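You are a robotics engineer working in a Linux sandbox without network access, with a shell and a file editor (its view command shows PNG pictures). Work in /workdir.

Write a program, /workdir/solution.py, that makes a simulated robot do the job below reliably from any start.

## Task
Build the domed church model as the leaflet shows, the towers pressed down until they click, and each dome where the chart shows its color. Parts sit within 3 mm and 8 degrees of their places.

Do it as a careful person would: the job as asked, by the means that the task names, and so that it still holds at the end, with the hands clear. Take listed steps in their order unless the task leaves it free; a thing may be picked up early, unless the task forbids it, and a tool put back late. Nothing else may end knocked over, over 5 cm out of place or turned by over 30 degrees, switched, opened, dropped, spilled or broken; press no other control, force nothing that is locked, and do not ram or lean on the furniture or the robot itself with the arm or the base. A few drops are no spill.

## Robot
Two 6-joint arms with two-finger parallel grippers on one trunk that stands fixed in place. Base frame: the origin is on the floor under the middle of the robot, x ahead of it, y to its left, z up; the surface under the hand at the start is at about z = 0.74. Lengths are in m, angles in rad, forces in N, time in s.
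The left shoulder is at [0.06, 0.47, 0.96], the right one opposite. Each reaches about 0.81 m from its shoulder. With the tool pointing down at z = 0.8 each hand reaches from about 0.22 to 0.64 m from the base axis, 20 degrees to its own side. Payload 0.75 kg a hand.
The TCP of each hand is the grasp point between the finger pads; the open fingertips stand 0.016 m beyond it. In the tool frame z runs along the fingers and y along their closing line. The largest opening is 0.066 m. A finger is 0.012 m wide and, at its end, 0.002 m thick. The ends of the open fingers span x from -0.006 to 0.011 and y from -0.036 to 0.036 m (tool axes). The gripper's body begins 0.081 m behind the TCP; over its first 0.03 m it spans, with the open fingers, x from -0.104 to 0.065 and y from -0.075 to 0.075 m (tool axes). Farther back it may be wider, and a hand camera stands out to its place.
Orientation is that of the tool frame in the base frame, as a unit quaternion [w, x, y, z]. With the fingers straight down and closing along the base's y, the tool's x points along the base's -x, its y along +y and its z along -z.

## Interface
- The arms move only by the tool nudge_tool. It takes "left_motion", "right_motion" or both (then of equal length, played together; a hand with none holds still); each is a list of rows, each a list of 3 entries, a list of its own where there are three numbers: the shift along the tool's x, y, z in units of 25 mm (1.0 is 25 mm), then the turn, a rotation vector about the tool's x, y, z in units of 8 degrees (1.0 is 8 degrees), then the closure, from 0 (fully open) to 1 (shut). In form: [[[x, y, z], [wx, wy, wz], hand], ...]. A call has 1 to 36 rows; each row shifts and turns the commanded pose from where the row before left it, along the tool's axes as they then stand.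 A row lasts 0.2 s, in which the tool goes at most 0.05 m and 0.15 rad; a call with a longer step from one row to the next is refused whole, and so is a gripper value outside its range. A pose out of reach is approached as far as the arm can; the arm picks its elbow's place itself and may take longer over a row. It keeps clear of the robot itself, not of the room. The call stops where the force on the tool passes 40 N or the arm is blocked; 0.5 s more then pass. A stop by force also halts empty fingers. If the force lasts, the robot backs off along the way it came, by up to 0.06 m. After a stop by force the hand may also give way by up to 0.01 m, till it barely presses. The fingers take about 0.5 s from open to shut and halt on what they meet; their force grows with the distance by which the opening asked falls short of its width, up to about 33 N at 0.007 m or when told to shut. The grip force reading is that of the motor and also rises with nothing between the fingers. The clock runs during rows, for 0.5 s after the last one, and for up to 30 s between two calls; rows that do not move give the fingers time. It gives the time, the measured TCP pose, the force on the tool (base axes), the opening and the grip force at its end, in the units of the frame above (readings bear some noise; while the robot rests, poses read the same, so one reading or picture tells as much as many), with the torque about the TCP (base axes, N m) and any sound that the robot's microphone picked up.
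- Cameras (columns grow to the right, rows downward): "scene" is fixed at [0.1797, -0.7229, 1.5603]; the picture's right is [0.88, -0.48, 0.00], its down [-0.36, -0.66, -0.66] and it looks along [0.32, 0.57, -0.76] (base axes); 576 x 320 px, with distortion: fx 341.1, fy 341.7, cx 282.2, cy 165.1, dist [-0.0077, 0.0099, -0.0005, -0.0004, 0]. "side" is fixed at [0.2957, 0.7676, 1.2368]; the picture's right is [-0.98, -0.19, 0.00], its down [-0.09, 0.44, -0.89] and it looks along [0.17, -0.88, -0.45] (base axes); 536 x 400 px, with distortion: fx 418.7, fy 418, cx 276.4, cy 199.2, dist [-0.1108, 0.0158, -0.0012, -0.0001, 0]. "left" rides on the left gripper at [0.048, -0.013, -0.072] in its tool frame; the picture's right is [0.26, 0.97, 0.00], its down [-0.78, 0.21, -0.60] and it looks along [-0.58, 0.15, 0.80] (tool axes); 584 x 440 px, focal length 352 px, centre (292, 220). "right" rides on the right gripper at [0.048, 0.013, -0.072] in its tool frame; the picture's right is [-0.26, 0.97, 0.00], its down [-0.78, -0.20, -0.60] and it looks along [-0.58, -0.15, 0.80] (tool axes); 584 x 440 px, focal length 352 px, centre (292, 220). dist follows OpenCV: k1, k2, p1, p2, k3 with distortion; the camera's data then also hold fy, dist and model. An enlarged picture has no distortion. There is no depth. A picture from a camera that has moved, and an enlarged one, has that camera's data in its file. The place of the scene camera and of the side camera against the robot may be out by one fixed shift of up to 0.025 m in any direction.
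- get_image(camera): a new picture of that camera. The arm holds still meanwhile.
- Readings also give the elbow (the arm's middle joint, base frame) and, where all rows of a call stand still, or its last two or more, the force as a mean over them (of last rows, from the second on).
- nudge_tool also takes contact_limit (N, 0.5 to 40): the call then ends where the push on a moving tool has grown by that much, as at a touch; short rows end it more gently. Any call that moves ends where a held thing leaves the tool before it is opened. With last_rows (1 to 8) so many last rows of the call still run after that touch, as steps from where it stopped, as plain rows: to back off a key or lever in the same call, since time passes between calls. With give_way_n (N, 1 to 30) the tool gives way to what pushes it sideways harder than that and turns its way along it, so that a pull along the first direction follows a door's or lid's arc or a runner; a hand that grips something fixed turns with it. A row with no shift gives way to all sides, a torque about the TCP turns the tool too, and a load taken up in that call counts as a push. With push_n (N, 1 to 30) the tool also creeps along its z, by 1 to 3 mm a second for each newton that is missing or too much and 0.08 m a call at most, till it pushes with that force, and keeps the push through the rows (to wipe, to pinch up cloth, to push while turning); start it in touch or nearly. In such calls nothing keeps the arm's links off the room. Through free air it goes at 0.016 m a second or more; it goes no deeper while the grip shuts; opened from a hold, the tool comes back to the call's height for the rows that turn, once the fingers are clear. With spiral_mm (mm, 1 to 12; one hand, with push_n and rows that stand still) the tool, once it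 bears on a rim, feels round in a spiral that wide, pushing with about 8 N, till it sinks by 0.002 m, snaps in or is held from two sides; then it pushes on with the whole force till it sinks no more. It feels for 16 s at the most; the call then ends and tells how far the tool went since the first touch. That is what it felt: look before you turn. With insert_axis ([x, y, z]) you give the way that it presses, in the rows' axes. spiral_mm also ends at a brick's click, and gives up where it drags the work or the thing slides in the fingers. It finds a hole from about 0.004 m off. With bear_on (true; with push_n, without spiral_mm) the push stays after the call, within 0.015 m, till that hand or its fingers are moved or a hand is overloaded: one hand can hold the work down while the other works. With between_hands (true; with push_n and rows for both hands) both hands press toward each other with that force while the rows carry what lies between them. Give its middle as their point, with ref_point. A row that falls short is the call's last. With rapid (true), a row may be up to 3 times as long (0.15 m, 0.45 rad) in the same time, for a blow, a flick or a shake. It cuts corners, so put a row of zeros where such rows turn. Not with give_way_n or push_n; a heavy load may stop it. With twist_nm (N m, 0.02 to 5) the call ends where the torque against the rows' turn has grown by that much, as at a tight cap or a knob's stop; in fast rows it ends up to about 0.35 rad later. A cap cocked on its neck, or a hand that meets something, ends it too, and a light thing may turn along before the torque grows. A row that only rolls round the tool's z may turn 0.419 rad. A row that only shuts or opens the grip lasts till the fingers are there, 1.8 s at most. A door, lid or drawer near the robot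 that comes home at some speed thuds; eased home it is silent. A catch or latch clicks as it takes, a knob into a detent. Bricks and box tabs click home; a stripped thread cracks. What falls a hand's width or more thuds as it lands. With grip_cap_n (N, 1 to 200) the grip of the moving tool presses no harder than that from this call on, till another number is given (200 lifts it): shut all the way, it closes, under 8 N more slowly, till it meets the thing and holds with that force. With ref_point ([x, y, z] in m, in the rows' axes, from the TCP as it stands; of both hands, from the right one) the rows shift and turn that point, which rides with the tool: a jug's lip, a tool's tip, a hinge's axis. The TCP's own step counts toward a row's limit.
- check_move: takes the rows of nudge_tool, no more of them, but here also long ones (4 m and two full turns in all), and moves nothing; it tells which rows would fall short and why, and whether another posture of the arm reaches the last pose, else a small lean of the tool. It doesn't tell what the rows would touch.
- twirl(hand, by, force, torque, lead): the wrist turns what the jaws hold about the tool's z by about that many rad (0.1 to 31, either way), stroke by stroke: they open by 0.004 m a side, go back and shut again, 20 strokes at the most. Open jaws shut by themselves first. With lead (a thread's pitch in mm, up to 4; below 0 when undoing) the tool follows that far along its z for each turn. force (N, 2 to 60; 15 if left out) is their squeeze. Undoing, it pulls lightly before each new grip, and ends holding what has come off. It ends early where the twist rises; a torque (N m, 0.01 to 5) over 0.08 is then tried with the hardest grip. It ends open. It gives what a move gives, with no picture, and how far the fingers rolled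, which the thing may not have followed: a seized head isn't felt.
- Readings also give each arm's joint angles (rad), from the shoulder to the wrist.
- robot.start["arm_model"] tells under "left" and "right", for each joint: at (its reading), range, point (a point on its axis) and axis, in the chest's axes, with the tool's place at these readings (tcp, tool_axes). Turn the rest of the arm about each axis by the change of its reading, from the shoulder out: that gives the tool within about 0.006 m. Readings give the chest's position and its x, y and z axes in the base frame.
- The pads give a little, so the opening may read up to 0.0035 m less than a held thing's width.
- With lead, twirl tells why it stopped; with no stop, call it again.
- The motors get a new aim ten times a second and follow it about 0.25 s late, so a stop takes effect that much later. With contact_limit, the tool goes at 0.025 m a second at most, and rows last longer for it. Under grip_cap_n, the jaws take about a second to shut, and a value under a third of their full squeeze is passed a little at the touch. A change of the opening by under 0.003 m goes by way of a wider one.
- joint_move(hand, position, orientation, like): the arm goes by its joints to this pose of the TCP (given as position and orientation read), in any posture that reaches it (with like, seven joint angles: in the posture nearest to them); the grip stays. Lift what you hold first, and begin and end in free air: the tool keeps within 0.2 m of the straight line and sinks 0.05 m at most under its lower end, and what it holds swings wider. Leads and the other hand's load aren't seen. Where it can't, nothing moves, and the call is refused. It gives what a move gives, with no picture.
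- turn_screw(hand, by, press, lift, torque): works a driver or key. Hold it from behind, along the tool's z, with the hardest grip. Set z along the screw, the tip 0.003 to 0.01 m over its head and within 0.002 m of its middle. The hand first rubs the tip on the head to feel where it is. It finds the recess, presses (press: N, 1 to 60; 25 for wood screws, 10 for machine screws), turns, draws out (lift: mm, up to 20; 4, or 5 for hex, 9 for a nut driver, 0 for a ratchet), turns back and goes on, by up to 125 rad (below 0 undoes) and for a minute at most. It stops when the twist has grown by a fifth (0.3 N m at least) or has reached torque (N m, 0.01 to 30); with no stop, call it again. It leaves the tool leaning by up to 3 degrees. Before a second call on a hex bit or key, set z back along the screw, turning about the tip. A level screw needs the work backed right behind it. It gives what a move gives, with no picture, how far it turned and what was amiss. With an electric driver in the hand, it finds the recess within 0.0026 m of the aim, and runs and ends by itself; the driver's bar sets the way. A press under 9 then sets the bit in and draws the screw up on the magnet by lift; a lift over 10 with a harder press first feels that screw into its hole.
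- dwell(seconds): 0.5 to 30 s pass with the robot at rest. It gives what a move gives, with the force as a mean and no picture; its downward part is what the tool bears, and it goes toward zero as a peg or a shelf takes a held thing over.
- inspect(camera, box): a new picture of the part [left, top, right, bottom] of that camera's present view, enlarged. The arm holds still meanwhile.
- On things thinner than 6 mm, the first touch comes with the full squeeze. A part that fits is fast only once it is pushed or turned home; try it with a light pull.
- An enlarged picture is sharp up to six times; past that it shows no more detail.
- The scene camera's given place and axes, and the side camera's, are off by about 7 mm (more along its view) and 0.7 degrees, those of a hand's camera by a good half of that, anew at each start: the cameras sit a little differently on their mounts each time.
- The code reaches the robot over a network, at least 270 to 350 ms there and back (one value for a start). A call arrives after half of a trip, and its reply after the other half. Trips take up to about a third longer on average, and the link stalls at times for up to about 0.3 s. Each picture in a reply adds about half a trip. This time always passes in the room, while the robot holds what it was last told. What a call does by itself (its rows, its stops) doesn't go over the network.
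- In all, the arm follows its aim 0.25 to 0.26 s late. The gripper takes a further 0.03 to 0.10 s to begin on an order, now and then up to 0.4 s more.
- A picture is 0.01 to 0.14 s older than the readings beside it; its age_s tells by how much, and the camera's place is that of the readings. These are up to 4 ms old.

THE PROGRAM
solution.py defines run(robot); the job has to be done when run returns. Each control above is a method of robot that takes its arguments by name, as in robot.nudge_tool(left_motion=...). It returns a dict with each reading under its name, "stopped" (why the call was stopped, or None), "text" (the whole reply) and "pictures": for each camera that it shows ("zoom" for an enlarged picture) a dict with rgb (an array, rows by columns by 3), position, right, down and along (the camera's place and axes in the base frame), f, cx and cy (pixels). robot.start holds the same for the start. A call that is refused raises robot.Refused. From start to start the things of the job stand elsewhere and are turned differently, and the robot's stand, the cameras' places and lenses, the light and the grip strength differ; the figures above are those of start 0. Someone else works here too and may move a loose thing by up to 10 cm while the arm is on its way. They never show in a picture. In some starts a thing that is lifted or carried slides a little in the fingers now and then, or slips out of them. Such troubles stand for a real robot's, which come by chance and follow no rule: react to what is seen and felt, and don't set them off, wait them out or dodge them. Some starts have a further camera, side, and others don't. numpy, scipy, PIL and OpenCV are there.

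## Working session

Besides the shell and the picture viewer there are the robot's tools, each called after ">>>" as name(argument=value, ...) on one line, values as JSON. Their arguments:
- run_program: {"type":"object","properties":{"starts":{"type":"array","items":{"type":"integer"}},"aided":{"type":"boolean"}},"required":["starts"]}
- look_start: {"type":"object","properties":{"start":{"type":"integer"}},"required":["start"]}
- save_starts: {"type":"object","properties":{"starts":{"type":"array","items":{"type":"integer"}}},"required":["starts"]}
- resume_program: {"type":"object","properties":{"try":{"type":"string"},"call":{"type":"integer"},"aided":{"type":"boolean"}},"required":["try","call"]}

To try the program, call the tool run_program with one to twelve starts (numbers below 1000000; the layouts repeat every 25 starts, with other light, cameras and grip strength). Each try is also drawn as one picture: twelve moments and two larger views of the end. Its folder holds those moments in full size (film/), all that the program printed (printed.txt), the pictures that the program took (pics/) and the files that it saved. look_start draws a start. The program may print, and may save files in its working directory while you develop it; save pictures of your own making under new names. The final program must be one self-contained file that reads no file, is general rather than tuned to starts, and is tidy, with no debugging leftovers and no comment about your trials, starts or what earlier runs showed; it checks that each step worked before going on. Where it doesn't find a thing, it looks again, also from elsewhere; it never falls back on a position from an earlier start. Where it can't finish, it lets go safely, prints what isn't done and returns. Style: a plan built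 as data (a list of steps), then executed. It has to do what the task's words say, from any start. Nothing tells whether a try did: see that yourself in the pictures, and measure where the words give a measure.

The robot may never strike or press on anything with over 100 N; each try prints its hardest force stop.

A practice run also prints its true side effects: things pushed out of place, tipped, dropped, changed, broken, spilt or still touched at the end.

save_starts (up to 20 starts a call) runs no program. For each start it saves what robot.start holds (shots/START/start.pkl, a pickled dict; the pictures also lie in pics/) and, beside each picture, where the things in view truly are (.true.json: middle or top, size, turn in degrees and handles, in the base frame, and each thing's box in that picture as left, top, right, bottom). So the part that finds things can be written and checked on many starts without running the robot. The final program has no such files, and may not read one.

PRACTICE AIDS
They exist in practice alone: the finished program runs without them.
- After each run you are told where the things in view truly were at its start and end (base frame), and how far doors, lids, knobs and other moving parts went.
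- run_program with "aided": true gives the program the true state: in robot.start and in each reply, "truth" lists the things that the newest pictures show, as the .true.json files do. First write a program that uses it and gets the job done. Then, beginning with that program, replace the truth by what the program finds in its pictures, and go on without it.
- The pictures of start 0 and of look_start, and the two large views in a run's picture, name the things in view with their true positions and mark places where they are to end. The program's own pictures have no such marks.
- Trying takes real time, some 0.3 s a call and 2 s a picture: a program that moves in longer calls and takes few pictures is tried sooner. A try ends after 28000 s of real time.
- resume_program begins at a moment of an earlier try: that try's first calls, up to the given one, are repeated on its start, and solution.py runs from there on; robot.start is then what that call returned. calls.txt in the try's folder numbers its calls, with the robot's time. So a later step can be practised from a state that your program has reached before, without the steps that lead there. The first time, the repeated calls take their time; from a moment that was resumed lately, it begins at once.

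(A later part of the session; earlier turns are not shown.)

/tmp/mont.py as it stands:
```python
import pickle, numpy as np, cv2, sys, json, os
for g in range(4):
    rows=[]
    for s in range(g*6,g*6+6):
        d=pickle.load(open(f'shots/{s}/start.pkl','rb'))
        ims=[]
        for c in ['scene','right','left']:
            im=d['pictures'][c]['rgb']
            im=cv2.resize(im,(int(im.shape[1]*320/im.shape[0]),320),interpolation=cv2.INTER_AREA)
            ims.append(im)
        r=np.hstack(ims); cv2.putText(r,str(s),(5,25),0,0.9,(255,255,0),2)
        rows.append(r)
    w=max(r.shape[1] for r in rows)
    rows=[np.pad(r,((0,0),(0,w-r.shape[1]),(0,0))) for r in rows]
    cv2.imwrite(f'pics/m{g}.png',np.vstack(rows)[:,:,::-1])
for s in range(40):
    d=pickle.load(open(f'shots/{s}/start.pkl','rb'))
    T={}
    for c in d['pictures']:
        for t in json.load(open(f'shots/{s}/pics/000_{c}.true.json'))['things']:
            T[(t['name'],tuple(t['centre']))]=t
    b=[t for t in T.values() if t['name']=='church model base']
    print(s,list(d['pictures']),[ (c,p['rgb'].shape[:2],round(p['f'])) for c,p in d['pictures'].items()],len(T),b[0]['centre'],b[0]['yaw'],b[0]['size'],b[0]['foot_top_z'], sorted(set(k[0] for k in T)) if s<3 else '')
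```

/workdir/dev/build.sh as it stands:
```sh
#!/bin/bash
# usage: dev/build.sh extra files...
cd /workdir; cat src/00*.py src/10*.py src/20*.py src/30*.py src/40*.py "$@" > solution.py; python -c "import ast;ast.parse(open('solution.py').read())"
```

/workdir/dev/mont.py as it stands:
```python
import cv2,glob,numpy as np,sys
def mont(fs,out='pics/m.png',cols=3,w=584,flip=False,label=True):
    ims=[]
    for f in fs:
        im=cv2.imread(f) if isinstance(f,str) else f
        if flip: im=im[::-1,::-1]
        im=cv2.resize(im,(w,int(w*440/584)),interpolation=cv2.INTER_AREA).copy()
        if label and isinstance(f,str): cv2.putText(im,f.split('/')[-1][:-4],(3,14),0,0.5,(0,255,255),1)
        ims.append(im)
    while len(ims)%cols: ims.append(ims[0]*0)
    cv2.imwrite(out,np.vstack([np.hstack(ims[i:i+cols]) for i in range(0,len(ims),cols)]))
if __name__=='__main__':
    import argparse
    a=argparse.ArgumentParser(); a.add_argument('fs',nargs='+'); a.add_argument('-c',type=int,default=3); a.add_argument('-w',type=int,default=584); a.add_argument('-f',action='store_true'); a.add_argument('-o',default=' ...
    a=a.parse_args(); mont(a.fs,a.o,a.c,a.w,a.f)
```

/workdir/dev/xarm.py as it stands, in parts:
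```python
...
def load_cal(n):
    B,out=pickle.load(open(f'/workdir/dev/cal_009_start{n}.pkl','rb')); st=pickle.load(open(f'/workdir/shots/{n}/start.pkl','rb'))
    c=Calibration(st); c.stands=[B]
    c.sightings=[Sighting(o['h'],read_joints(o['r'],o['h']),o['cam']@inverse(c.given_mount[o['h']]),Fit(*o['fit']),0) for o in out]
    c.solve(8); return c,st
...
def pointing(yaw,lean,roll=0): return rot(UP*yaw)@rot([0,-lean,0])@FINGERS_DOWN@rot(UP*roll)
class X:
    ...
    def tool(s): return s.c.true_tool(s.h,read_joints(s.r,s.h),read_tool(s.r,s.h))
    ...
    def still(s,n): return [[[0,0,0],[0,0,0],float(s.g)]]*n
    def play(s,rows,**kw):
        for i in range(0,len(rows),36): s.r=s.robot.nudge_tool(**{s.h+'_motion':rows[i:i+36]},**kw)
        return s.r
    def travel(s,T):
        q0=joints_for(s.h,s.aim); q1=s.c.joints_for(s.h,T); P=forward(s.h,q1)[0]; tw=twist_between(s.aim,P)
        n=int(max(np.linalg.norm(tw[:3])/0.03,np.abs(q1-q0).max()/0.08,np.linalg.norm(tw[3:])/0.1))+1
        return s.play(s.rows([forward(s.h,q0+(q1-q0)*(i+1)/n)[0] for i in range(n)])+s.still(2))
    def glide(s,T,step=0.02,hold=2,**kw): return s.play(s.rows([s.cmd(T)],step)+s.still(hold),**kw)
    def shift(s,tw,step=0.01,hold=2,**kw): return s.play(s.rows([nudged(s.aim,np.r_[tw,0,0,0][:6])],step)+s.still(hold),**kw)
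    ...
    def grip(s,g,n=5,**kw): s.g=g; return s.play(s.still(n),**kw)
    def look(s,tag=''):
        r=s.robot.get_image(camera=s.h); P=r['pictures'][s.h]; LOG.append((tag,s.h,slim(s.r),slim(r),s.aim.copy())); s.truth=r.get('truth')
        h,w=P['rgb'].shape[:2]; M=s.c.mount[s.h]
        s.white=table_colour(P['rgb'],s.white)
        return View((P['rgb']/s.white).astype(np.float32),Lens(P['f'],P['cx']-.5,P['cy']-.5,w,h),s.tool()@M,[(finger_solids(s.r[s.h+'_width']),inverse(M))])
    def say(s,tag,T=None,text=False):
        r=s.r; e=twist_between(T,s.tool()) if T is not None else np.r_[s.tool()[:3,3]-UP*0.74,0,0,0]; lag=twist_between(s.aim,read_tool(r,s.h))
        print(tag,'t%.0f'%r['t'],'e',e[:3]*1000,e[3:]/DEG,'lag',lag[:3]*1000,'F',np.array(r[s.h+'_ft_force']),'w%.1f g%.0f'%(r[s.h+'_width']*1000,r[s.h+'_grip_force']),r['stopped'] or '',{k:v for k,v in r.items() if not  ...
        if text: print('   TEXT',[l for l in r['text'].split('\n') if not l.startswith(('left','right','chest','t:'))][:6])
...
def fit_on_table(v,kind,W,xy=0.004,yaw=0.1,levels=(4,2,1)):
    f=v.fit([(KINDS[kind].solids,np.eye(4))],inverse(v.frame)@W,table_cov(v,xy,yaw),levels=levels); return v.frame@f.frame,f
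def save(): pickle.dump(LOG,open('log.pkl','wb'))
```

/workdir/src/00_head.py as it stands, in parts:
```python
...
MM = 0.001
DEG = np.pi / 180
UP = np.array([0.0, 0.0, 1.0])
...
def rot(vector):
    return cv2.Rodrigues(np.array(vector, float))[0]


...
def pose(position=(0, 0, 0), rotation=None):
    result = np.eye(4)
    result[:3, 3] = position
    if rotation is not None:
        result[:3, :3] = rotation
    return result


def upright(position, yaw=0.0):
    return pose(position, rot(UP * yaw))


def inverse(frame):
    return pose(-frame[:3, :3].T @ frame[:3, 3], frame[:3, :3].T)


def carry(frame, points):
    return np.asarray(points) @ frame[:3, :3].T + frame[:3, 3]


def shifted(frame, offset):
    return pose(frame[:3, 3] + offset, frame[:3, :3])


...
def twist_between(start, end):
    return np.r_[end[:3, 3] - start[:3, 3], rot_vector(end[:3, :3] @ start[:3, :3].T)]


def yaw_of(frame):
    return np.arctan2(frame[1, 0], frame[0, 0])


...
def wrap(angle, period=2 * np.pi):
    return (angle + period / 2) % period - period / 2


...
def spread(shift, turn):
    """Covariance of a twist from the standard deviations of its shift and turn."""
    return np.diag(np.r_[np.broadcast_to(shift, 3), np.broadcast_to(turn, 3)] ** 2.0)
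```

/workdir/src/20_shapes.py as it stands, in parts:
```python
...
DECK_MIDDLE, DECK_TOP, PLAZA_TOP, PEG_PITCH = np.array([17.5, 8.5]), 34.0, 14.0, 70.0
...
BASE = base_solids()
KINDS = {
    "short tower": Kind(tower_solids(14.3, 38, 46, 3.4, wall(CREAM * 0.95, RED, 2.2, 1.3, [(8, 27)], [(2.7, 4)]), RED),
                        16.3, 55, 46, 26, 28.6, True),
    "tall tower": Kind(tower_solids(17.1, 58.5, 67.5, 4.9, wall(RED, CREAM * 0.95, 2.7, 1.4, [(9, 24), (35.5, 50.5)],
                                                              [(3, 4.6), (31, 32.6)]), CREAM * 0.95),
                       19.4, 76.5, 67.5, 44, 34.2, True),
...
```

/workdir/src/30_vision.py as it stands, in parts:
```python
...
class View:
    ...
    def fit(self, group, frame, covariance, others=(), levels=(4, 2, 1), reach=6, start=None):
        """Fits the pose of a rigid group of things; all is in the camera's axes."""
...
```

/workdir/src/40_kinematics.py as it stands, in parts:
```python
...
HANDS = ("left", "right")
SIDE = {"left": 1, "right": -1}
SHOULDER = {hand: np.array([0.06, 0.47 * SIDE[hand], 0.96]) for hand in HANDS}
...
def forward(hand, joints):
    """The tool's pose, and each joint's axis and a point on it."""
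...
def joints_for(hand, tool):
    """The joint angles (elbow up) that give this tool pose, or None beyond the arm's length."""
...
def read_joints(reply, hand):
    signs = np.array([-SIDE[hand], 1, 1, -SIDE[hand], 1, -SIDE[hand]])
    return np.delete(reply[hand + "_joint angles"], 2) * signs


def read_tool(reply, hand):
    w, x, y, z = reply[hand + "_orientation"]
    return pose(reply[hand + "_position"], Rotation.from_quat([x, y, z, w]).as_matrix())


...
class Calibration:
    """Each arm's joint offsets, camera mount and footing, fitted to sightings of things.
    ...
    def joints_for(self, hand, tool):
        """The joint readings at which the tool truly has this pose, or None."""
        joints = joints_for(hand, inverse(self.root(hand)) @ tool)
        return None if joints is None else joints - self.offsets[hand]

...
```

```bash
cd /workdir && cat >> dev/xarm.py <<'EOF'
S6=np.array([1000,1000,1000,57.3,57.3,57.3])
def inhand(a,K,hold,tag):
    v=a.look(tag); M=a.c.mount[a.h]; f=v.fit([(K.solids,np.eye(4))],inverse(M)@hold,spread(0.003,0.05),levels=(4,2,1)); H=M@f.frame
    print(' ',tag,'inhand d',twist_between(hold,H)*S6,'score %.2f'%f.score,'sd',np.sqrt(np.diag(f.covariance))*S6); return v,H
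def xpick(a,kind,x,y,yaw,lean=0,gh=None):
    K=KINDS[kind]; h=a.h; W=upright([x,y,0.74],yaw*DEG); az=np.arctan2(y-SHOULDER[h][1],x-0.06); gh=gh or K.grip_height
    G=lambda W:pose(W[:3,3]+UP*gh*MM,pointing(az+(wrap(yaw_of(W)-az,np.pi/4) if K.sided else 0),lean*DEG))@pose([-0.003,0,-0.008])
    a.g=0; T=shifted(G(W),UP*0.08); a.travel(shifted(T,UP*0.07)); a.glide(T)
    v=a.look('above '+kind); W,f=fit_on_table(v,kind,W,0.008,0.3,(8,4,2,1)); print(kind,W[:3,3]*1000,round(yaw_of(W)/DEG),'%.2f'%f.score)
    T=G(W); a.g=1-(K.grip_width+20)/66
    a.shift(twist_between(a.tool(),shifted(T,UP*0.02)),step=0.02); a.shift(twist_between(a.tool(),T)); a.say('  at',T)
    v=a.look('at '+kind); W,f=fit_on_table(v,kind,W)
    a.grip(1); hold=inverse(a.tool())@W; a.shift(UP*0.15,step=0.03); a.say('  lifted',T); v,hold=inhand(a,K,hold,'lifted '+kind); return hold
def xhover(a,kind,hold,S,B,peg):
    K=KINDS[kind]; h=a.h; az=np.arctan2(S[1,3]-SHOULDER[h][1],S[0,3]-0.06)
    yaws=yaw_of(S)+np.arange(8)*np.pi/4 if K.sided else np.arange(72)*5*DEG
    yw=max(yaws,key=lambda y:(upright(S[:3,3],y)@inverse(hold))[:3,1]@[-np.sin(az),np.cos(az),0]); S=upright(S[:3,3],yw)
    T=S@inverse(hold); a.travel(shifted(T,UP*0.1)); a.glide(shifted(T,UP*(peg+0.02)))
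    v,hold=inhand(a,K,hold,'hover '+kind); f=v.fit([(BASE,np.eye(4))],inverse(v.frame)@B,spread(0.001,0.003),others=[(K.solids,inverse(a.c.mount[h])@hold)],levels=(2,1))
    S2=v.frame@f.frame@inverse(B)@S; print('  base seen %.2f'%f.score,twist_between(S,S2)*S6)
    return S2@inverse(hold),hold
def xinsert(a,T,peg,off=(0,0),depth=-0.003):
    T=shifted(T,np.r_[off,0]*MM)
    a.shift(twist_between(a.tool(),shifted(T,UP*(peg+0.01)))); e=twist_between(a.tool(),shifted(T,UP*(peg+0.003))); a.shift(e); a.say('  pre %s'%(off,),T)
    e=twist_between(a.tool(),shifted(T,UP*depth)); a.shift(e,step=0.004); a.say('  in',T)
def xrelease(a,kind):
    a.shift(UP*0.004); a.grip(1-(KINDS[kind].grip_width+16)/66); a.say('  open'); a.shift(UP*0.11,step=0.02); a.look('after '+kind)
    for t in a.truth:
        if t['foot_top_z'][0]>0.742 or t['tilt'] or 'base' in t['name']: print('     ',t['name'],t['centre'],t['yaw'],t['tilt'],t['foot_top_z'])
def site(B,i,j,z): return B@upright(np.r_[DECK_MIDDLE+70*np.array([i,j]),z]*MM,np.pi/8)
EOF
cat > dev/x3.py <<'EOF'
def run(robot):
    c,st=load_cal(0); A={h:X(robot,h,c,st) for h in HANDS}; B=c.stands[0]; G=B@inverse(upright([0.461,-0.094,0.74],-np.pi/2))
    at=lambda x,y:carry(G,[x,y,0.74])[:2]
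    for h in HANDS: A[h].travel(pose([0.3,0.5*SIDE[h],1.05],pointing(0,0)))
    a=A['right']
    try:
        k='short tower'; hold=xpick(a,k,*at(0.509,-0.27),163.5,lean=25); T,hold=xhover(a,k,hold,site(B,-1,1,34),B,0.012)
        for off in ((3,0),(0,2.2),(-1.5,0)):
            xinsert(a,T,0.012,off,0.005); a.shift(UP*0.05,step=0.02); a.glide(shifted(T,UP*0.035))
        v,hold2=inhand(a,KINDS[k],hold,'again'); T=T@hold@inverse(hold2)
        xinsert(a,T,0.012)
        for i in range(3):
            if 'heard' in a.r: break
            a.shift(-UP*0.003); a.say('  press',T)
        xrelease(a,k)
        k='purple dome'; hold=xpick(a,k,*at(0.554,-0.365),177,lean=20); T,hold=xhover(a,k,hold,site(B,-1,1,80),B,0.009)
        for off in ((3,0),(0,2.2),(-1.5,0)):
            xinsert(a,T,0.009,off,0.002); a.shift(UP*0.05,step=0.02); a.glide(shifted(T,UP*0.035))
        v,hold2=inhand(a,KINDS[k],hold,'again'); T=T@hold@inverse(hold2)
        xinsert(a,T,0.009)
        for i in range(3):
            if 'heard' in a.r: break
            a.shift(-UP*0.003); a.say('  press',T)
        xrelease(a,k)
    finally: save()
EOF
dev/build.sh dev/xarm.py dev/x3.py
```

```text
(no output)
```

>>> run_program(starts=[0], aided=true)

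```text
start 0: the program ran to its end; ended at 139 s after 78 calls; force stops 0; side effects: none; picture: runs/013_start0/film.png
truly, at the start (base frame, m): church model base middle [0.461, -0.094, 0.763], turned -90.0 degrees; small dome middle [0.286, -0.046, 0.766], turned 122.0 degrees; small dome middle [0.639, 0.203, 0.766], turned 116.0 degrees; small dome middle [0.554, -0.365, 0.766], turned 155.0 degrees; small dome middle [0.295, -0.129, 0.766], turned 76.0 degrees; large dome middle [0.438, 0.321, 0.77], turned 10.0 degrees; large dome middle [0.645, -0.097, 0.77], turned 43.0 degrees; large dome middle [0.292, 0.085, 0.77], turned 83.0 degrees; large dome middle [0.429, -0.267, 0.77], turned 4.0 degrees; tent spire middle [0.331, -0.312, 0.773], turned -91.0 degrees; top dome middle [0.639, -0.266, 0.763], turned -56.0 degrees; model tree middle [0.37, 0.168, 0.762], turned 149.0 degrees; short tower middle [0.454, 0.15, 0.767], turned 17.0 degrees; short tower middle [0.27, -0.225, 0.767], turned 158.0 degrees; short tower middle [0.31, 0.008, 0.767], turned -88.0 degrees; short tower middle [0.509, -0.27, 0.767], turned 141.0 degrees
truly, at the end (base frame, m): church model base middle [0.458, -0.097, 0.763], turned -90.0 degrees; small dome middle [0.286, -0.046, 0.766], turned 122.0 degrees; small dome middle [0.639, 0.203, 0.766], turned 116.0 degrees; small dome middle [0.561, -0.085, 0.785], turned -128.0 degrees; small dome middle [0.295, -0.129, 0.766], turned 76.0 degrees; large dome middle [0.438, 0.321, 0.77], turned 10.0 degrees; large dome middle [0.645, -0.097, 0.77], turned 43.0 degrees; large dome middle [0.292, 0.085, 0.77], turned 83.0 degrees; large dome middle [0.429, -0.267, 0.77], turned 4.0 degrees; tent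 spire middle [0.331, -0.312, 0.773], turned -91.0 degrees; top dome middle [0.639, -0.266, 0.763], turned -56.0 degrees; model tree middle [0.37, 0.168, 0.762], turned 149.0 degrees; short tower middle [0.454, 0.15, 0.767], turned 17.0 degrees; short tower middle [0.27, -0.225, 0.767], turned 158.0 degrees; short tower middle [0.31, 0.008, 0.767], turned -88.0 degrees; short tower middle [0.6, -0.073, 0.754], turned -5.0 degrees
 lag [ 0.7  6.3 18.2] F [-4.3 -3.6 13.3] w27.7 g33  
  press t64 e [ 5.5  5.3 13.1] [ 1.  -1.4  0.3] lag [ 2.1  7.1 21.3] F [-3.  -1.9 13.4] w27.7 g33  
  press t66 e [ 6.3  5.8 12.5] [ 1.3 -1.7  0.3] lag [ 2.9  7.7 23.7] F [-3.3 -2.9 16.2] w27.7 g33  
  open t70 e [541.6 -39.3  78.5] [0. 0. 0.] lag [ 3.5  8.2 20.2] F [-0.5 -0.4 -0.5] w44.5 g0  
      church model base [0.458, -0.097, 0.763] -90.0 0 [0.74, 0.786]
      short tower [0.6, -0.073, 0.754] -5.0 90 [0.734, 0.775]
purple dome [ 548.  -367.3  739.6] -177 0.51
  at t84 e [ 1.1 -0.3 -0.6] [-0.3 -0.4 -0.1] lag [2.6 3.4 2.7] F [1.1 0.5 0.7] w48.9 g0  
  lifted t89 e [ -4.3   1.7 130.9] [-0.1  1.5  0.8] lag [ -2.3   2.1 -16.1] F [ 0.  -0.2 -2. ] w26.9 g33  
  lifted purple dome inhand d [ 0.3  1.3 -0.7  0.4 -1.9 -0.6] score 0.55 sd [0.1 0.2 0.4 0.6 0.9 0.5]
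  hover purple dome inhand d [ 1.  -0.3  3.1 -0.  -1.2 -1.9] score 0.52 sd [0.1 0.2 0.4 0.6 0.9 0.5]
  base seen 0.40 [-3.4 -2.2 -1.6 -0.   0.  -0.1]
  pre (3, 0) t100 e [ 0.5  0.1 14.8] [ 0.2 -0.1 -0.3] lag [ -2.5   1.2 -15.3] F [ 4.4  4.2 -0.7] w26.9 g33  
  in t102 e [ 1.2 -0.3  5.6] [ 0.2 -0.4 -0.4] lag [ -1.4   1.  -11.6] F [ 1.2  0.6 -1. ] w26.9 g33  
  pre (0, 2.2) t109 e [ 0.8  1.3 12.1] [ 0.1 -0.3 -0.1] lag [-0.6  0.6 -5.8] F [ 1.   2.1 -0.1] w26.9 g33  
  in t111 e [0.1 0.5 2.4] [ 0.1 -0.3 -0.2] lag [-0.5  1.1 -5.4] F [2.4 2.1 0.2] w26.9 g32  
  pre (-1.5, 0) t117 e [-0.7 -2.   1.3] [-0.4  0.7  0. ] lag [ -1.8  -0.2 -17.5] F [4.8 5.3 0.8] w26.9 g33  
  in t119 e [ 0.3 -1.9  0.6] [-0.5  0.  -0.1] lag [ -1.6  -1.9 -18.8] F [ 5.3  5.  -0.2] w26.9 g32  
  again inhand d [ 0.1  0.1  0.3 -0.6  0.6 -0.7] score 0.54 sd [0.1 0.2 0.4 0.6 0.9 0.5]
  pre (0, 0) t126 e [ 0.8 -1.2  8.4] [-0.3  0.1 -0.2] lag [ -1.7   1.1 -18.4] F [ 4.7  5.9 -0.9] w26.9 g33  
  in t128 e [ 0.5 -1.8 -3.1] [-0.1 -0.3 -0.2] lag [ -1.3  -0.5 -18.4] F [ 5.3  5.2 -0.4] w26.9 g33  
  press t129 e [ 0.  -2.4 -5.6] [-0.1 -0.3 -0.2] lag [ -1.8  -1.1 -17.9] F [ 6.   5.2 -0.9] w26.9 g33  
  press t131 e [-0.1 -2.3 -7. ] [-0.1 -0.3 -0.2] lag [ -1.9  -1.  -16.3] F [ 4.7  4.8 -0.5] w26.9 g33  
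  press t132 e [ 0.5 -1.8 -6.8] [ 0.1 -0.6 -0.3] lag [ -1.4  -0.5 -13. ] F [ 3.   2.  -0.5] w26.9 g33  
  open t136 e [536.9 -46.8 103.5] [0. 0. 0.] lag [ -2.1  -0.6 -16.2] F [ 0.8  1.9 -1. ] w45.1 g0  
      church model base [0.458, -0.097, 0.763] -90.0 0 [0.74, 0.786]
      small dome [0.561, -0.085, 0.785] -128.0 131 [0.756, 0.814]
      short tower [0.6, -0.073, 0.754] -5.0 90 [0.734, 0.775]
```

```bash
cd /workdir && head -20 runs/013_start0/printed.txt; python dev/mont.py -c 4 -w 460 runs/013_start0/pics/0[0-9][1-9]_right.png runs/013_start0/pics/0[1-9]0_right.png
```

```text
short tower [ 502.8 -271.8  740.6] 163 0.59
  at t18 e [-1.8 -0.8 -1.2] [-0.2  0.1 -0.4] lag [-2.6  3.7  1.9] F [-0.2 -1.2  0.7] w49.1 g0  
  lifted t23 e [ -4.8   0.4 133.5] [-0.7  2.   0.5] lag [ -4.4   2.  -13.7] F [ 0.   0.1 -3. ] w27.7 g33  
  lifted short tower inhand d [-2.1 -0.5  0.7  1.1 -3.   0.3] score 0.30 sd [0.2 0.3 0.4 0.6 0.6 0.4]
  hover short tower inhand d [-0.5  0.  -0.6  0.  -1.3 -0.3] score 0.33 sd [0.2 0.3 0.4 0.5 0.6 0.4]
  base seen 0.54 [-1.5 -0.1 -0.4 -0.1  0.  -0. ]
  pre (3, 0) t34 e [-0.4 -0.7 15.8] [-0.3  0.2  0.2] lag [-3.1  0.5  0. ] F [-3.2 -4.  -0.2] w27.7 g33  
  in t35 e [ 3.3  2.7 12.9] [ 0.8 -0.7  0.1] lag [0.  3.4 8.1] F [-2.3 -2.4  4.9] w27.7 g33  
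  pre (0, 2.2) t42 e [ 0.8  0.5 21. ] [-0.  -0.6 -0.5] lag [-0.4  0.6 -4.7] F [1.8 1.9 0.2] w27.7 g33  
  in t44 e [-0.1  1.8 13.6] [ 0.7 -0.7  0.3] lag [-0.6  2.5  3.8] F [0.7 1.3 3.4] w27.7 g33  
  pre (-1.5, 0) t50 e [ 0.7 -0.5 15.8] [ 0.1  0.1 -0.2] lag [-1.2  1.9  3. ] F [-0.4 -0.5  0.2] w27.7 g33  
  in t52 e [ 2.5 -0.1  7.7] [ 0.4 -0.4 -0.4] lag [1.2 2.1 5.9] F [3.3 1.9 1. ] w27.7 g33  
  again inhand d [-0.4 -0.  -0.1  0.3 -1.5 -0.2] score 0.31 sd [0.2 0.3 0.4 0.5 0.6 0.4]
  pre (0, 0) t59 e [ 0.3  2.1 15.6] [ 0.3 -0.1 -0.1] lag [-3.   1.5 -1.1] F [-4.7 -3.7  0.1] w27.7 g33  
  in t62 e [ 3.4  4.1 13.5] [ 0.7 -1.   0.3] lag [ 0.1  5.8 15.6] F [-5.  -4.4 11.2] w27.7 g34  
  press t63 e [ 4.   4.5 13.1] [ 0.7 -1.2  0.3] lag [ 0.7  6.3 18.2] F [-4.3 -3.6 13.3] w27.7 g33  
  press t64 e [ 5.5  5.3 13.1] [ 1.  -1.4  0.3] lag [ 2.1  7.1 21.3] F [-3.  -1.9 13.4] w27.7 g33  
  press t66 e [ 6.3  5.8 12.5] [ 1.3 -1.7  0.3] lag [ 2.9  7.7 23.7] F [-3.3 -2.9 16.2] w27.7 g33  
  open t70 e [541.6 -39.3  78.5] [0. 0. 0.] lag [ 3.5  8.2 20.2] F [-0.5 -0.4 -0.5] w44.5 g0  
      church model base [0.458, -0.097, 0.763] -90.0 0 [0.74, 0.786]
```

View /workdir/pics/m.png

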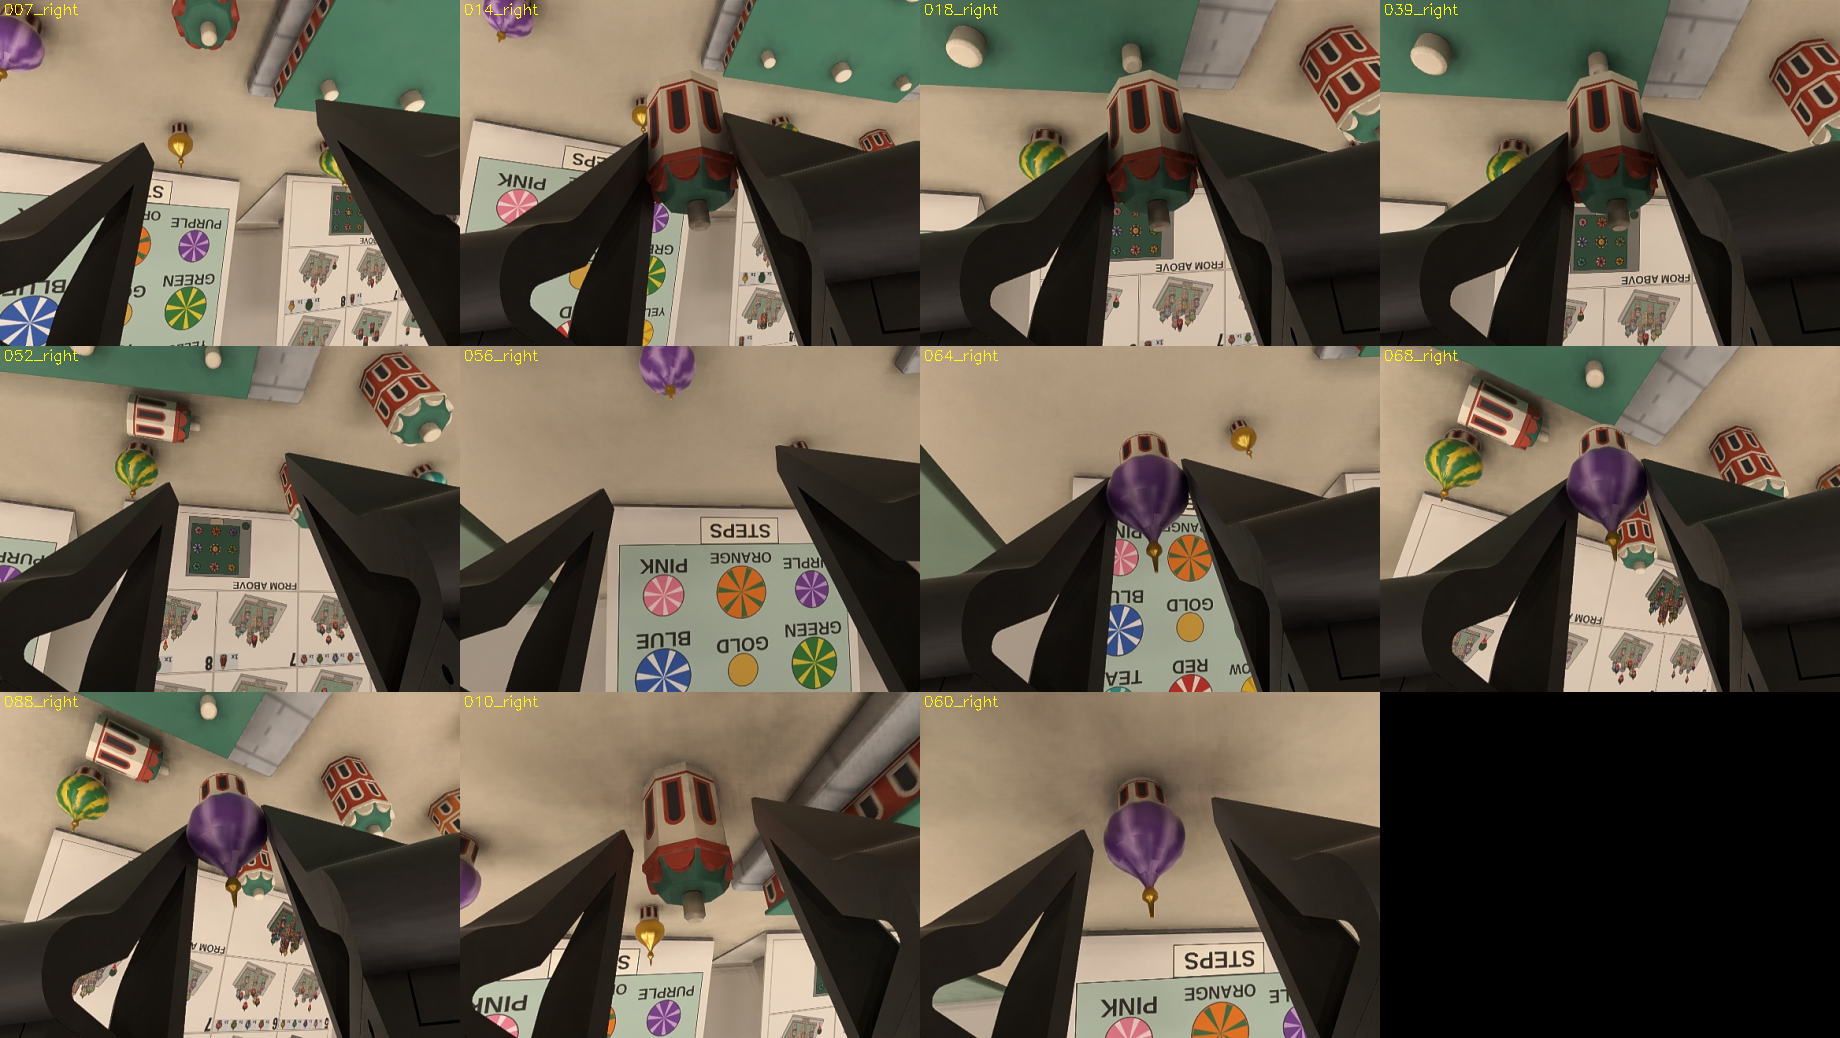

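```bash
cd /workdir && cat > dev/x4.py <<'EOF'
def run(robot):
    c=Calibration(robot.start); A={h:X(robot,h,c,robot.start) for h in HANDS}; out=[]
    for h in HANDS: A[h].travel(pose([0.3,0.5*SIDE[h],1.05],pointing(0,0)))
    def both(tag,f,hold=2,step=0.02,**kw):
        rows={h+'_motion':A[h].rows(f(h),step) for h in HANDS}; n=max(map(len,rows.values()))+hold
        for h in HANDS: rows[h+'_motion']+=A[h].still(n-len(rows[h+'_motion']))
        r=robot.nudge_tool(**rows,**kw); out.append((tag,{h:(A[h].aim.copy(),read_tool(r,h),read_joints(r,h),r[h+'_ft_force']) for h in HANDS}))
    P={'left':pose(SHOULDER['left']+[0.5*np.cos(0.5),-0.5*np.sin(0.5),-0.06],pointing(-0.5,0)),'right':pose(SHOULDER['right']+[0.68*np.cos(0.5),0.68*np.sin(0.5),-0.06],pointing(0.5,0.5))}
    for h in HANDS: A[h].travel(shifted(P[h],UP*0.06))
    for i in range(5):
        both('down',lambda h:[P[h]]); both('up',lambda h:[shifted(P[h],UP*0.05)])
    both('down',lambda h:[P[h]])
    for i in range(4): both('still',lambda h:[])
    q={h:joints_for(h,P[h]) for h in HANDS}
    for j in (4,3):
        for d in (2,4,6,8,12,16,12,8,6,4,0,-6,0): both('wrist%d %d'%(j,d),lambda h:[forward(h,q[h]+np.eye(6)[j]*d*0.001)[0]])
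    for i in range(12): both('z%d'%i,lambda h:[shifted(P[h],-UP*0.003*(i+1))])
    both('up',lambda h:[shifted(P[h],UP*0.05)]);both('down',lambda h:[P[h]])
    for i in range(6): both('slow%d'%i,lambda h:[shifted(P[h],-UP*0.006*(i+1))],step=0.001)
    pickle.dump(out,open('log.pkl','wb'))
EOF
dev/build.sh dev/xarm.py dev/x4.py
```

```text
(no output)
```

>>> run_program(starts=[0], aided=true)

```text
start 0: the program crashed; ended at 12 s after 3 calls; force stops 0; side effects: none; picture: runs/014_start0/film.png
truly, at the start (base frame, m): church model base middle [0.461, -0.094, 0.763], turned -90.0 degrees; small dome middle [0.286, -0.046, 0.766], turned 122.0 degrees; small dome middle [0.639, 0.203, 0.766], turned 116.0 degrees; small dome middle [0.554, -0.365, 0.766], turned 155.0 degrees; small dome middle [0.295, -0.129, 0.766], turned 76.0 degrees; large dome middle [0.438, 0.321, 0.77], turned 10.0 degrees; large dome middle [0.645, -0.097, 0.77], turned 43.0 degrees; large dome middle [0.292, 0.085, 0.77], turned 83.0 degrees; large dome middle [0.429, -0.267, 0.77], turned 4.0 degrees; tent spire middle [0.331, -0.312, 0.773], turned -91.0 degrees; top dome middle [0.639, -0.266, 0.763], turned -56.0 degrees; model tree middle [0.37, 0.168, 0.762], turned 149.0 degrees; short tower middle [0.454, 0.15, 0.767], turned 17.0 degrees; short tower middle [0.27, -0.225, 0.767], turned 158.0 degrees; short tower middle [0.31, 0.008, 0.767], turned -88.0 degrees; short tower middle [0.509, -0.27, 0.767], turned 141.0 degrees
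truly, at the end (base frame, m): church model base middle [0.461, -0.094, 0.763], turned -90.0 degrees; small dome middle [0.286, -0.046, 0.766], turned 122.0 degrees; small dome middle [0.639, 0.203, 0.766], turned 116.0 degrees; small dome middle [0.554, -0.365, 0.766], turned 155.0 degrees; small dome middle [0.295, -0.129, 0.766], turned 76.0 degrees; large dome middle [0.438, 0.321, 0.77], turned 10.0 degrees; large dome middle [0.645, -0.097, 0.77], turned 43.0 degrees; large dome middle [0.292, 0.085, 0.77], turned 83.0 degrees; large dome middle [0.429, -0.267, 0.77], turned 4.0 degrees; tent spire middle [0.331, -0.312, 0.773], turned -91.0 degrees; top dome middle [0.639, -0.266, 0.763], turned -56.0 degrees; model tree middle [0.37, 0.168, 0.762], turned 149.0 degrees; short tower middle [0.454, 0.15, 0.767], turned 17.0 degrees; short tower middle [0.27, -0.225, 0.767], turned 158.0 degrees; short tower middle [0.31, 0.008, 0.767], turned -88.0 degrees; short tower middle [0.509, -0.27, 0.767], turned 141.0 degrees
Traceback (most recent call last):
  File "solution.py", line 738, in run
    for h in HANDS: A[h].travel(shifted(P[h],UP*0.06))
                    ~~~~~~~~~~~^^^^^^^^^^^^^^^^^^^^^^^
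  File "solution.py", line 674, in travel
    q0=joints_for(s.h,s.aim); q1=s.c.joints_for(s.h,T); P=forward(s.h,q1)[0]; tw=twist_between(s.aim,P)
                                                          ~~~~~~~^^^^^^^^
  File "solution.py", line 503, in forward
    for axis, angle, link in zip(JOINT_AXES, joints, links):
                             ~~~^^^^^^^^^^^^^^^^^^^^^^^^^^^
TypeError: 'NoneType' object is not iterable
```

```bash
cd /workdir && cat > dev/t_h3.py <<'EOF'
exec(open('dev/lib.py').read())
np.set_printoptions(precision=1,linewidth=250,formatter={'float':lambda x:'%5.1f'%x,'int':lambda x:'%3d'%x})
out=pickle.load(open(sys.argv[1]+'/log.pkl','rb'))
for tag,d in out:
    s=tag.ljust(10)
    for h in HANDS:
        aim,T,j,F=d[h]; R=rot(UP*SIDE[h]*0.5); s+=' | '+str(R@twist_between(aim,T)[:3]*1000)+str(((j-joints_for(h,aim))*1000).round().astype(int))
    print(s)
EOF
python dev/t_h3.py $(ls -d runs/014*)
```

```text
Traceback (most recent call last):
  File "/workdir/dev/t_h3.py", line 3, in <module>
    out=pickle.load(open(sys.argv[1]+'/log.pkl','rb'))
                    ~~~~^^^^^^^^^^^^^^^^^^^^^^^^^^^^^
FileNotFoundError: [Errno 2] No such file or directory: 'runs/014_start0/log.pkl'
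```

```bash
cd /workdir && sed -i 's/0.68\*np.cos(0.5),0.68\*np.sin(0.5),-0.06/0.67*np.cos(0.5),0.67*np.sin(0.5),-0.08/' dev/x4.py && dev/build.sh dev/xarm.py dev/x4.py
```

```text
(no output)
```

>>> run_program(starts=[0], aided=true)

```text
start 0: the program ran to its end; ended at 118 s after 65 calls; force stops 0; side effects: none; picture: runs/015_start0/film.png
truly, at the start (base frame, m): church model base middle [0.461, -0.094, 0.763], turned -90.0 degrees; small dome middle [0.286, -0.046, 0.766], turned 122.0 degrees; small dome middle [0.639, 0.203, 0.766], turned 116.0 degrees; small dome middle [0.554, -0.365, 0.766], turned 155.0 degrees; small dome middle [0.295, -0.129, 0.766], turned 76.0 degrees; large dome middle [0.438, 0.321, 0.77], turned 10.0 degrees; large dome middle [0.645, -0.097, 0.77], turned 43.0 degrees; large dome middle [0.292, 0.085, 0.77], turned 83.0 degrees; large dome middle [0.429, -0.267, 0.77], turned 4.0 degrees; tent spire middle [0.331, -0.312, 0.773], turned -91.0 degrees; top dome middle [0.639, -0.266, 0.763], turned -56.0 degrees; model tree middle [0.37, 0.168, 0.762], turned 149.0 degrees; short tower middle [0.454, 0.15, 0.767], turned 17.0 degrees; short tower middle [0.27, -0.225, 0.767], turned 158.0 degrees; short tower middle [0.31, 0.008, 0.767], turned -88.0 degrees; short tower middle [0.509, -0.27, 0.767], turned 141.0 degrees
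truly, at the end (base frame, m): church model base middle [0.461, -0.094, 0.763], turned -90.0 degrees; small dome middle [0.286, -0.046, 0.766], turned 122.0 degrees; small dome middle [0.639, 0.203, 0.766], turned 116.0 degrees; small dome middle [0.554, -0.365, 0.766], turned 155.0 degrees; small dome middle [0.295, -0.129, 0.766], turned 76.0 degrees; large dome middle [0.438, 0.321, 0.77], turned 10.0 degrees; large dome middle [0.645, -0.097, 0.77], turned 43.0 degrees; large dome middle [0.292, 0.085, 0.77], turned 83.0 degrees; large dome middle [0.429, -0.267, 0.77], turned 4.0 degrees; tent spire middle [0.331, -0.312, 0.773], turned -91.0 degrees; top dome middle [0.639, -0.266, 0.763], turned -56.0 degrees; model tree middle [0.37, 0.168, 0.762], turned 149.0 degrees; short tower middle [0.454, 0.15, 0.767], turned 17.0 degrees; short tower middle [0.27, -0.225, 0.767], turned 158.0 degrees; short tower middle [0.31, 0.008, 0.767], turned -88.0 degrees; short tower middle [0.509, -0.27, 0.767], turned 141.0 degrees
```

```bash
cd /workdir && python dev/t_h3.py $(ls -d runs/015*)
```

```text
down       | [ -0.6   0.4   5.4][  4 -14   4  -9   1  12] | [ -3.2   2.1 -11.4][  1  14   3   9   9  -2]
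up         | [ -2.0   0.5 -14.9][  4  24  12  -9  -6  10] | [  1.0   2.2   0.3][  1  19 -41  10  29  -3]
down       | [ -0.0   0.1   6.3][  4 -12  -3  -9   6  10] | [  0.7   1.7  -2.7][  1  19 -32   9  25  -2]
up         | [ -3.5   0.2 -14.1][  4  17  19  -9  -6   9] | [ -0.1   1.9  -6.4][  1  21 -26  10  21  -3]
down       | [  1.0  -0.2   5.2][  3  -7  -7  -9   6   9] | [ -1.3   1.5  -9.6][  1  19 -13   9  14  -2]
up         | [ -1.3   0.2 -13.0][  4  24   3  -9   1   9] | [ -1.0   2.0 -12.4][  1  23 -10  10  10  -3]
down       | [  1.2  -0.3   8.3][  4 -10 -10  -9  13   9] | [  0.9   1.6  -2.7][ -1  17 -30   9  23  -3]
up         | [ -2.6  -0.0 -13.5][  4  20  12  -9  -4   9] | [ -2.2   1.3 -16.3][ -1  23   1  10   7  -5]
down       | [  0.5  -0.1   6.1][  3 -10  -3 -10   6   9] | [  0.6   1.0  -1.6][ -1  17 -32  10  28  -3]
up         | [ -3.2  -0.0 -15.0][  4  20  17  -9  -8   9] | [ -0.0   1.1  -6.2][ -1  21 -24  10  19  -5]
down       | [  0.6  -0.3   6.6][  3 -10  -5 -10   8   9] | [ -2.2   1.0 -12.1][ -1  19  -2  10   7  -3]
still      | [  0.5  -0.4   6.2][  3 -10  -5 -10   8   9] | [ -2.3   1.0 -12.1][ -1  19  -2  10   7  -3]
still      | [  0.2  -0.6   6.0][  3 -10  -3 -10   8   9] | [ -2.4   1.0 -12.1][ -1  17  -1  10   7  -3]
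still      | [  0.0  -0.7   5.6][  3 -10  -3 -10   8   9] | [ -2.4   1.0 -12.1][ -1  17  -1  10   7  -3]
still      | [ -0.1  -0.7   5.3][  3  -8  -3 -10   8   9] | [ -2.5   1.1 -12.0][ -1  17  -1  10   5  -3]
wrist4 2   | [  0.2  -0.8   5.0][  3  -8  -3 -10   4   9] | [ -2.1   1.1 -11.7][ -1  17   1  10   3  -3]
wrist4 4   | [  0.2  -0.9   4.0][  3  -7  -1 -10   4   9] | [ -1.8   1.1 -11.5][ -1  17   1  10   1  -3]
wrist4 6   | [  0.6  -0.9   3.8][  3  -7  -1 -10   4   9] | [ -2.3   1.0 -11.2][ -1  16   1  10   5  -3]
wrist4 8   | [  0.5  -0.9   3.3][  3  -7   0 -10   0   9] | [ -1.8   1.0 -10.6][ -1  16  -1  10   3  -3]
wrist4 12  | [  1.2  -0.9   3.1][  3  -7   0 -10  -2   9] | [ -1.1   1.0 -10.0][ -1  16  -1  10   0  -3]
wrist4 16  | [  1.8  -0.9   2.8][  3  -7   0 -10  -6   9] | [ -2.1   1.2 -11.6][ -1  16   5  10   0  -3]
wrist4 12  | [  0.7  -0.9   2.4][  3  -7   2 -10  -2   9] | [ -2.6   1.1 -10.8][ -1  16  -1   9   7  -3]
wrist4 8   | [ -0.2  -0.9   2.1][  3  -5   2 -10   2   9] | [ -1.6   1.3  -7.7][ -1  14  -9  10  13  -3]
wrist4 6   | [ -1.0  -1.0   1.6][  3  -3   0 -10   5   9] | [ -1.8   1.3  -7.6][ -1  16  -9  10  15  -3]
wrist4 4   | [ -1.2  -0.6   0.4][  3  -2   0 -10   7   9] | [ -0.3   1.3  -7.2][ -1  16  -9  10   7  -3]
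wrist4 0   | [ -1.5  -0.7   0.4][  3  -2   0 -10  10   9] | [ -1.1   1.3  -7.7][ -1  16  -9  10  11  -3]
wrist4 -6  | [ -1.6  -1.1   0.8][  3   0  -3 -10  14   9] | [ -0.2   1.7  -4.1][ -1  16 -18  10  17  -3]
wrist4 0   | [  0.4  -0.8   0.4][  3   0  -3 -10   3   9] | [ -0.3   1.6  -3.8][ -1  14 -20  10  18  -3]
wrist3 2   | [  0.3  -1.2   0.2][  3   0  -3 -12   3   9] | [ -0.2   1.4  -3.7][  1  16 -20   8  19  -3]
wrist3 4   | [  0.5  -0.5   0.3][  3   0  -3  -7   3   7] | [ -0.2   1.0  -3.7][  1  16 -21   6  19  -3]
wrist3 6   | [  0.5  -0.9   0.3][  3   2  -3  -9   3   7] | [  0.1   1.4  -3.5][  1  16 -21   8  19  -3]
wrist3 8   | [  0.5  -1.2   0.3][  3   2  -3 -11   3   7] | [  0.1   1.0  -3.6][  1  16 -21   6  19  -3]
wrist3 12  | [  0.3  -0.8   0.3][  3   2  -5 -10   3   3] | [  0.1   0.9  -3.7][  1  16 -21   4  19  -3]
wrist3 16  | [  0.3  -1.6   0.2][  3   2  -5 -13   4   3] | [  0.1   0.6  -4.1][  1  16 -21   3  19  -3]
wrist3 12  | [  0.1  -0.8   0.2][  3   2  -5  -9   6   3] | [ -0.4   1.5  -5.6][  1  16 -18   7  18  -3]
wrist3 8   | [ -0.1  -0.0   0.3][  3   2  -5  -5   8   3] | [ -0.5   2.1  -6.8][  1  17 -13  11  12  -3]
wrist3 6   | [ -0.1   0.3   0.3][  1   2  -5  -3   8   3] | [ -0.6   2.5  -7.0][  1  16 -13  13  11  -3]
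wrist3 4   | [  0.1  -0.8   0.2][  1   2  -7  -7   8   3] | [ -0.6   2.8  -7.2][  1  16 -11  15  11  -3]
wrist3 0   | [  0.1  -0.0   0.2][  1   4  -7  -3   8   3] | [ -0.5   1.4  -7.2][  1  16 -11   7   9  -2]
wrist3 -6  | [ -0.0  -0.2  -0.1][  1   4  -7  -4   8   3] | [ -0.5   2.4  -7.1][  1  16 -11  13  11  -2]
wrist3 0   | [ -0.0  -1.4  -0.2][  1   4  -7 -10   8   3] | [ -0.5   1.4  -7.0][  1  16 -11   7  11  -2]
z0         | [ -0.0  -1.4   2.4][  1   1 -10 -10  14   3] | [  0.6   1.3  -1.6][  1  13 -22   7  19  -2]
z1         | [  0.7  -1.3   3.3][  1  -2  -8 -10  10   3] | [  1.3   1.7   0.5][  1  12 -25   5  19  -2]
z2         | [  1.3  -1.2   5.0][  1  -5  -9 -10  10   3] | [ -0.2   1.7  -2.1][  1  10 -17   5  16  -2]
z3         | [  1.2  -1.3   5.0][  1  -3 -11 -10  13   3] | [  0.6   1.6   0.9][  1   7 -20   5  19  -2]
z4         | [  1.4  -1.4   5.4][  1  -4 -11 -10  14   3] | [  0.4   1.8   0.6][  1   6 -14   5  14  -2]
z5         | [  1.0  -1.4   5.0][  1  -5  -8 -12   9   3] | [ -0.5   1.8  -0.1][  1   3 -11   5  13  -2]
z6         | [  0.3  -1.3   4.1][  1  -5  -3 -12   6   3] | [ -0.1   1.8   2.7][  1   0 -13   5  17  -2]
z7         | [  0.7  -1.4   4.7][  1  -5  -6 -12   9   3] | [  0.1   2.1  -0.8][  1   8 -17   5  17  -2]
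z8         | [  0.6  -1.3   4.3][  1  -5  -7 -12   8   3] | [  0.3   1.8   0.5][  1   6 -16   5  16   0]
z9         | [  1.2  -1.5   5.4][  1  -6  -9 -12   9   3] | [  0.5   1.7   1.2][  1   7 -18   5  19   0]
z10        | [  1.2  -1.4   5.0][  1  -4 -10 -12  11   3] | [  0.5   1.9   1.8][  1   4 -17   5  16   0]
z11        | [  1.1  -1.6   4.8][  1  -4  -8 -12  10   3] | [  0.5   1.9   2.6][  1   3 -18   5  19   0]
up         | [ -2.4  -1.1 -15.2][  3  24  12 -10  -4   3] | [ -3.1   2.7 -23.4][  1  26  16   7  -5  -2]
down       | [  0.6  -0.9   5.0][  3  -7  -7 -12  10   5] | [ -1.2   1.5  -8.5][ -1  19 -13   9  16  -3]
slow0      | [  1.8  -0.8   3.9][  3  -1 -13 -12  12   5] | [ -0.1   1.3  -4.3][ -1  14 -15   9  13  -3]
slow1      | [  0.7  -0.8   3.0][  3  -1  -9 -12   9   5] | [ -0.5   1.4  -3.9][ -1   9  -8   9  10  -3]
slow2      | [  0.3  -1.0   3.7][  3  -5  -4 -12   7   5] | [ -0.5   1.2  -0.2][ -1   5 -12   9  15  -3]
slow3      | [  0.7  -1.0   5.3][  3  -7  -8 -12  11   5] | [  0.0   1.2   0.2][ -1   1  -5   9   6  -3]
slow4      | [  1.9  -1.0   5.0][  3  -2 -14 -12  13   5] | [ -0.5   1.2  -1.1][ -1   7 -11   9  16  -3]
slow5      | [  1.6  -1.0   4.1][  3  -2 -12 -12  10   5] | [  0.2   1.8   0.1][  1   5 -11   9  12  -3]
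```

```bash
cd /workdir && cat >> dev/xarm.py <<'EOF'
def xdescend(a,T,stops,off=(0,0)):
    T=shifted(T,np.r_[off,0]*MM)
    for z in stops:
        e=twist_between(a.tool(),shifted(T,UP*z*MM)); e[2]=min(e[2],-0.001); e[:2]*=0.8; e[3:]*=0.5; a.shift(e,step=0.004,hold=1)
    a.say('  pre %s'%(off,),T)
def xspiral(a,T,n=12,w=5):
    a.play(a.still(3),push_n=n,spiral_mm=w,insert_axis=(a.aim[:3,:3].T@-UP).tolist()); a.say('  spiral',T); print('    ',a.r['text'][-260:].replace('\n',' / '))
def xsync(a):
    P=shifted(read_tool(a.r,a.h),UP*0.02); q=Rotation.from_matrix(P[:3,:3]).as_quat()
    a.r=a.robot.joint_move(hand=a.h,position=P[:3,3].tolist(),orientation=[q[3],q[0],q[1],q[2]]); a.aim=P; a.say('  sync')
def xrel(a,kind,T):
    a.shift(UP*0.008,step=0.004); a.say('  relaxed',T); a.grip(1-(KINDS[kind].grip_width+16)/66); a.say('  open',T); a.shift(UP*0.11,step=0.02); a.say('  up'); xsync(a); a.look('after '+kind)
    for t in a.truth:
        if t['foot_top_z'][0]>0.742 or t['tilt'] or 'base' in t['name']: print('     ',t['name'],t['centre'],t['yaw'],t['tilt'],t['foot_top_z'])
EOF
cat > dev/x5.py <<'EOF'
def run(robot):
    c,st=load_cal(0); A={h:X(robot,h,c,st) for h in HANDS}; B=c.stands[0]; G=B@inverse(upright([0.461,-0.094,0.74],-np.pi/2))
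    at=lambda x,y:carry(G,[x,y,0.74])[:2]
    for h in HANDS: A[h].travel(pose([0.3,0.5*SIDE[h],1.05],pointing(0,0)))
    a=A['right']
    try:
        for k,x,y,yaw,lean,S,peg,off in [('short tower',0.509,-0.27,163.5,25,(-1,1,34),12,(2.5,0)),('short tower',0.27,-0.225,180.5,0,(1,-1,34),12,(-2,2)),
                                     ('purple dome',0.554,-0.365,177,20,(-1,1,80),9,(0,-3)),('pink dome',0.295,-0.129,98,0,(1,-1,80),9,(2,2))]:
            hold=xpick(a,k,*at(x,y),yaw,lean=lean); T,hold=xhover(a,k,hold,site(B,*S),B,peg*MM)
            xdescend(a,T,[peg+12,peg+7,peg+3],off); xspiral(a,T); v,hold=inhand(a,KINDS[k],hold,'in'); xrel(a,k,T)
    finally: save()
EOF
dev/build.sh dev/xarm.py dev/x5.py
```

```text
(no output)
```

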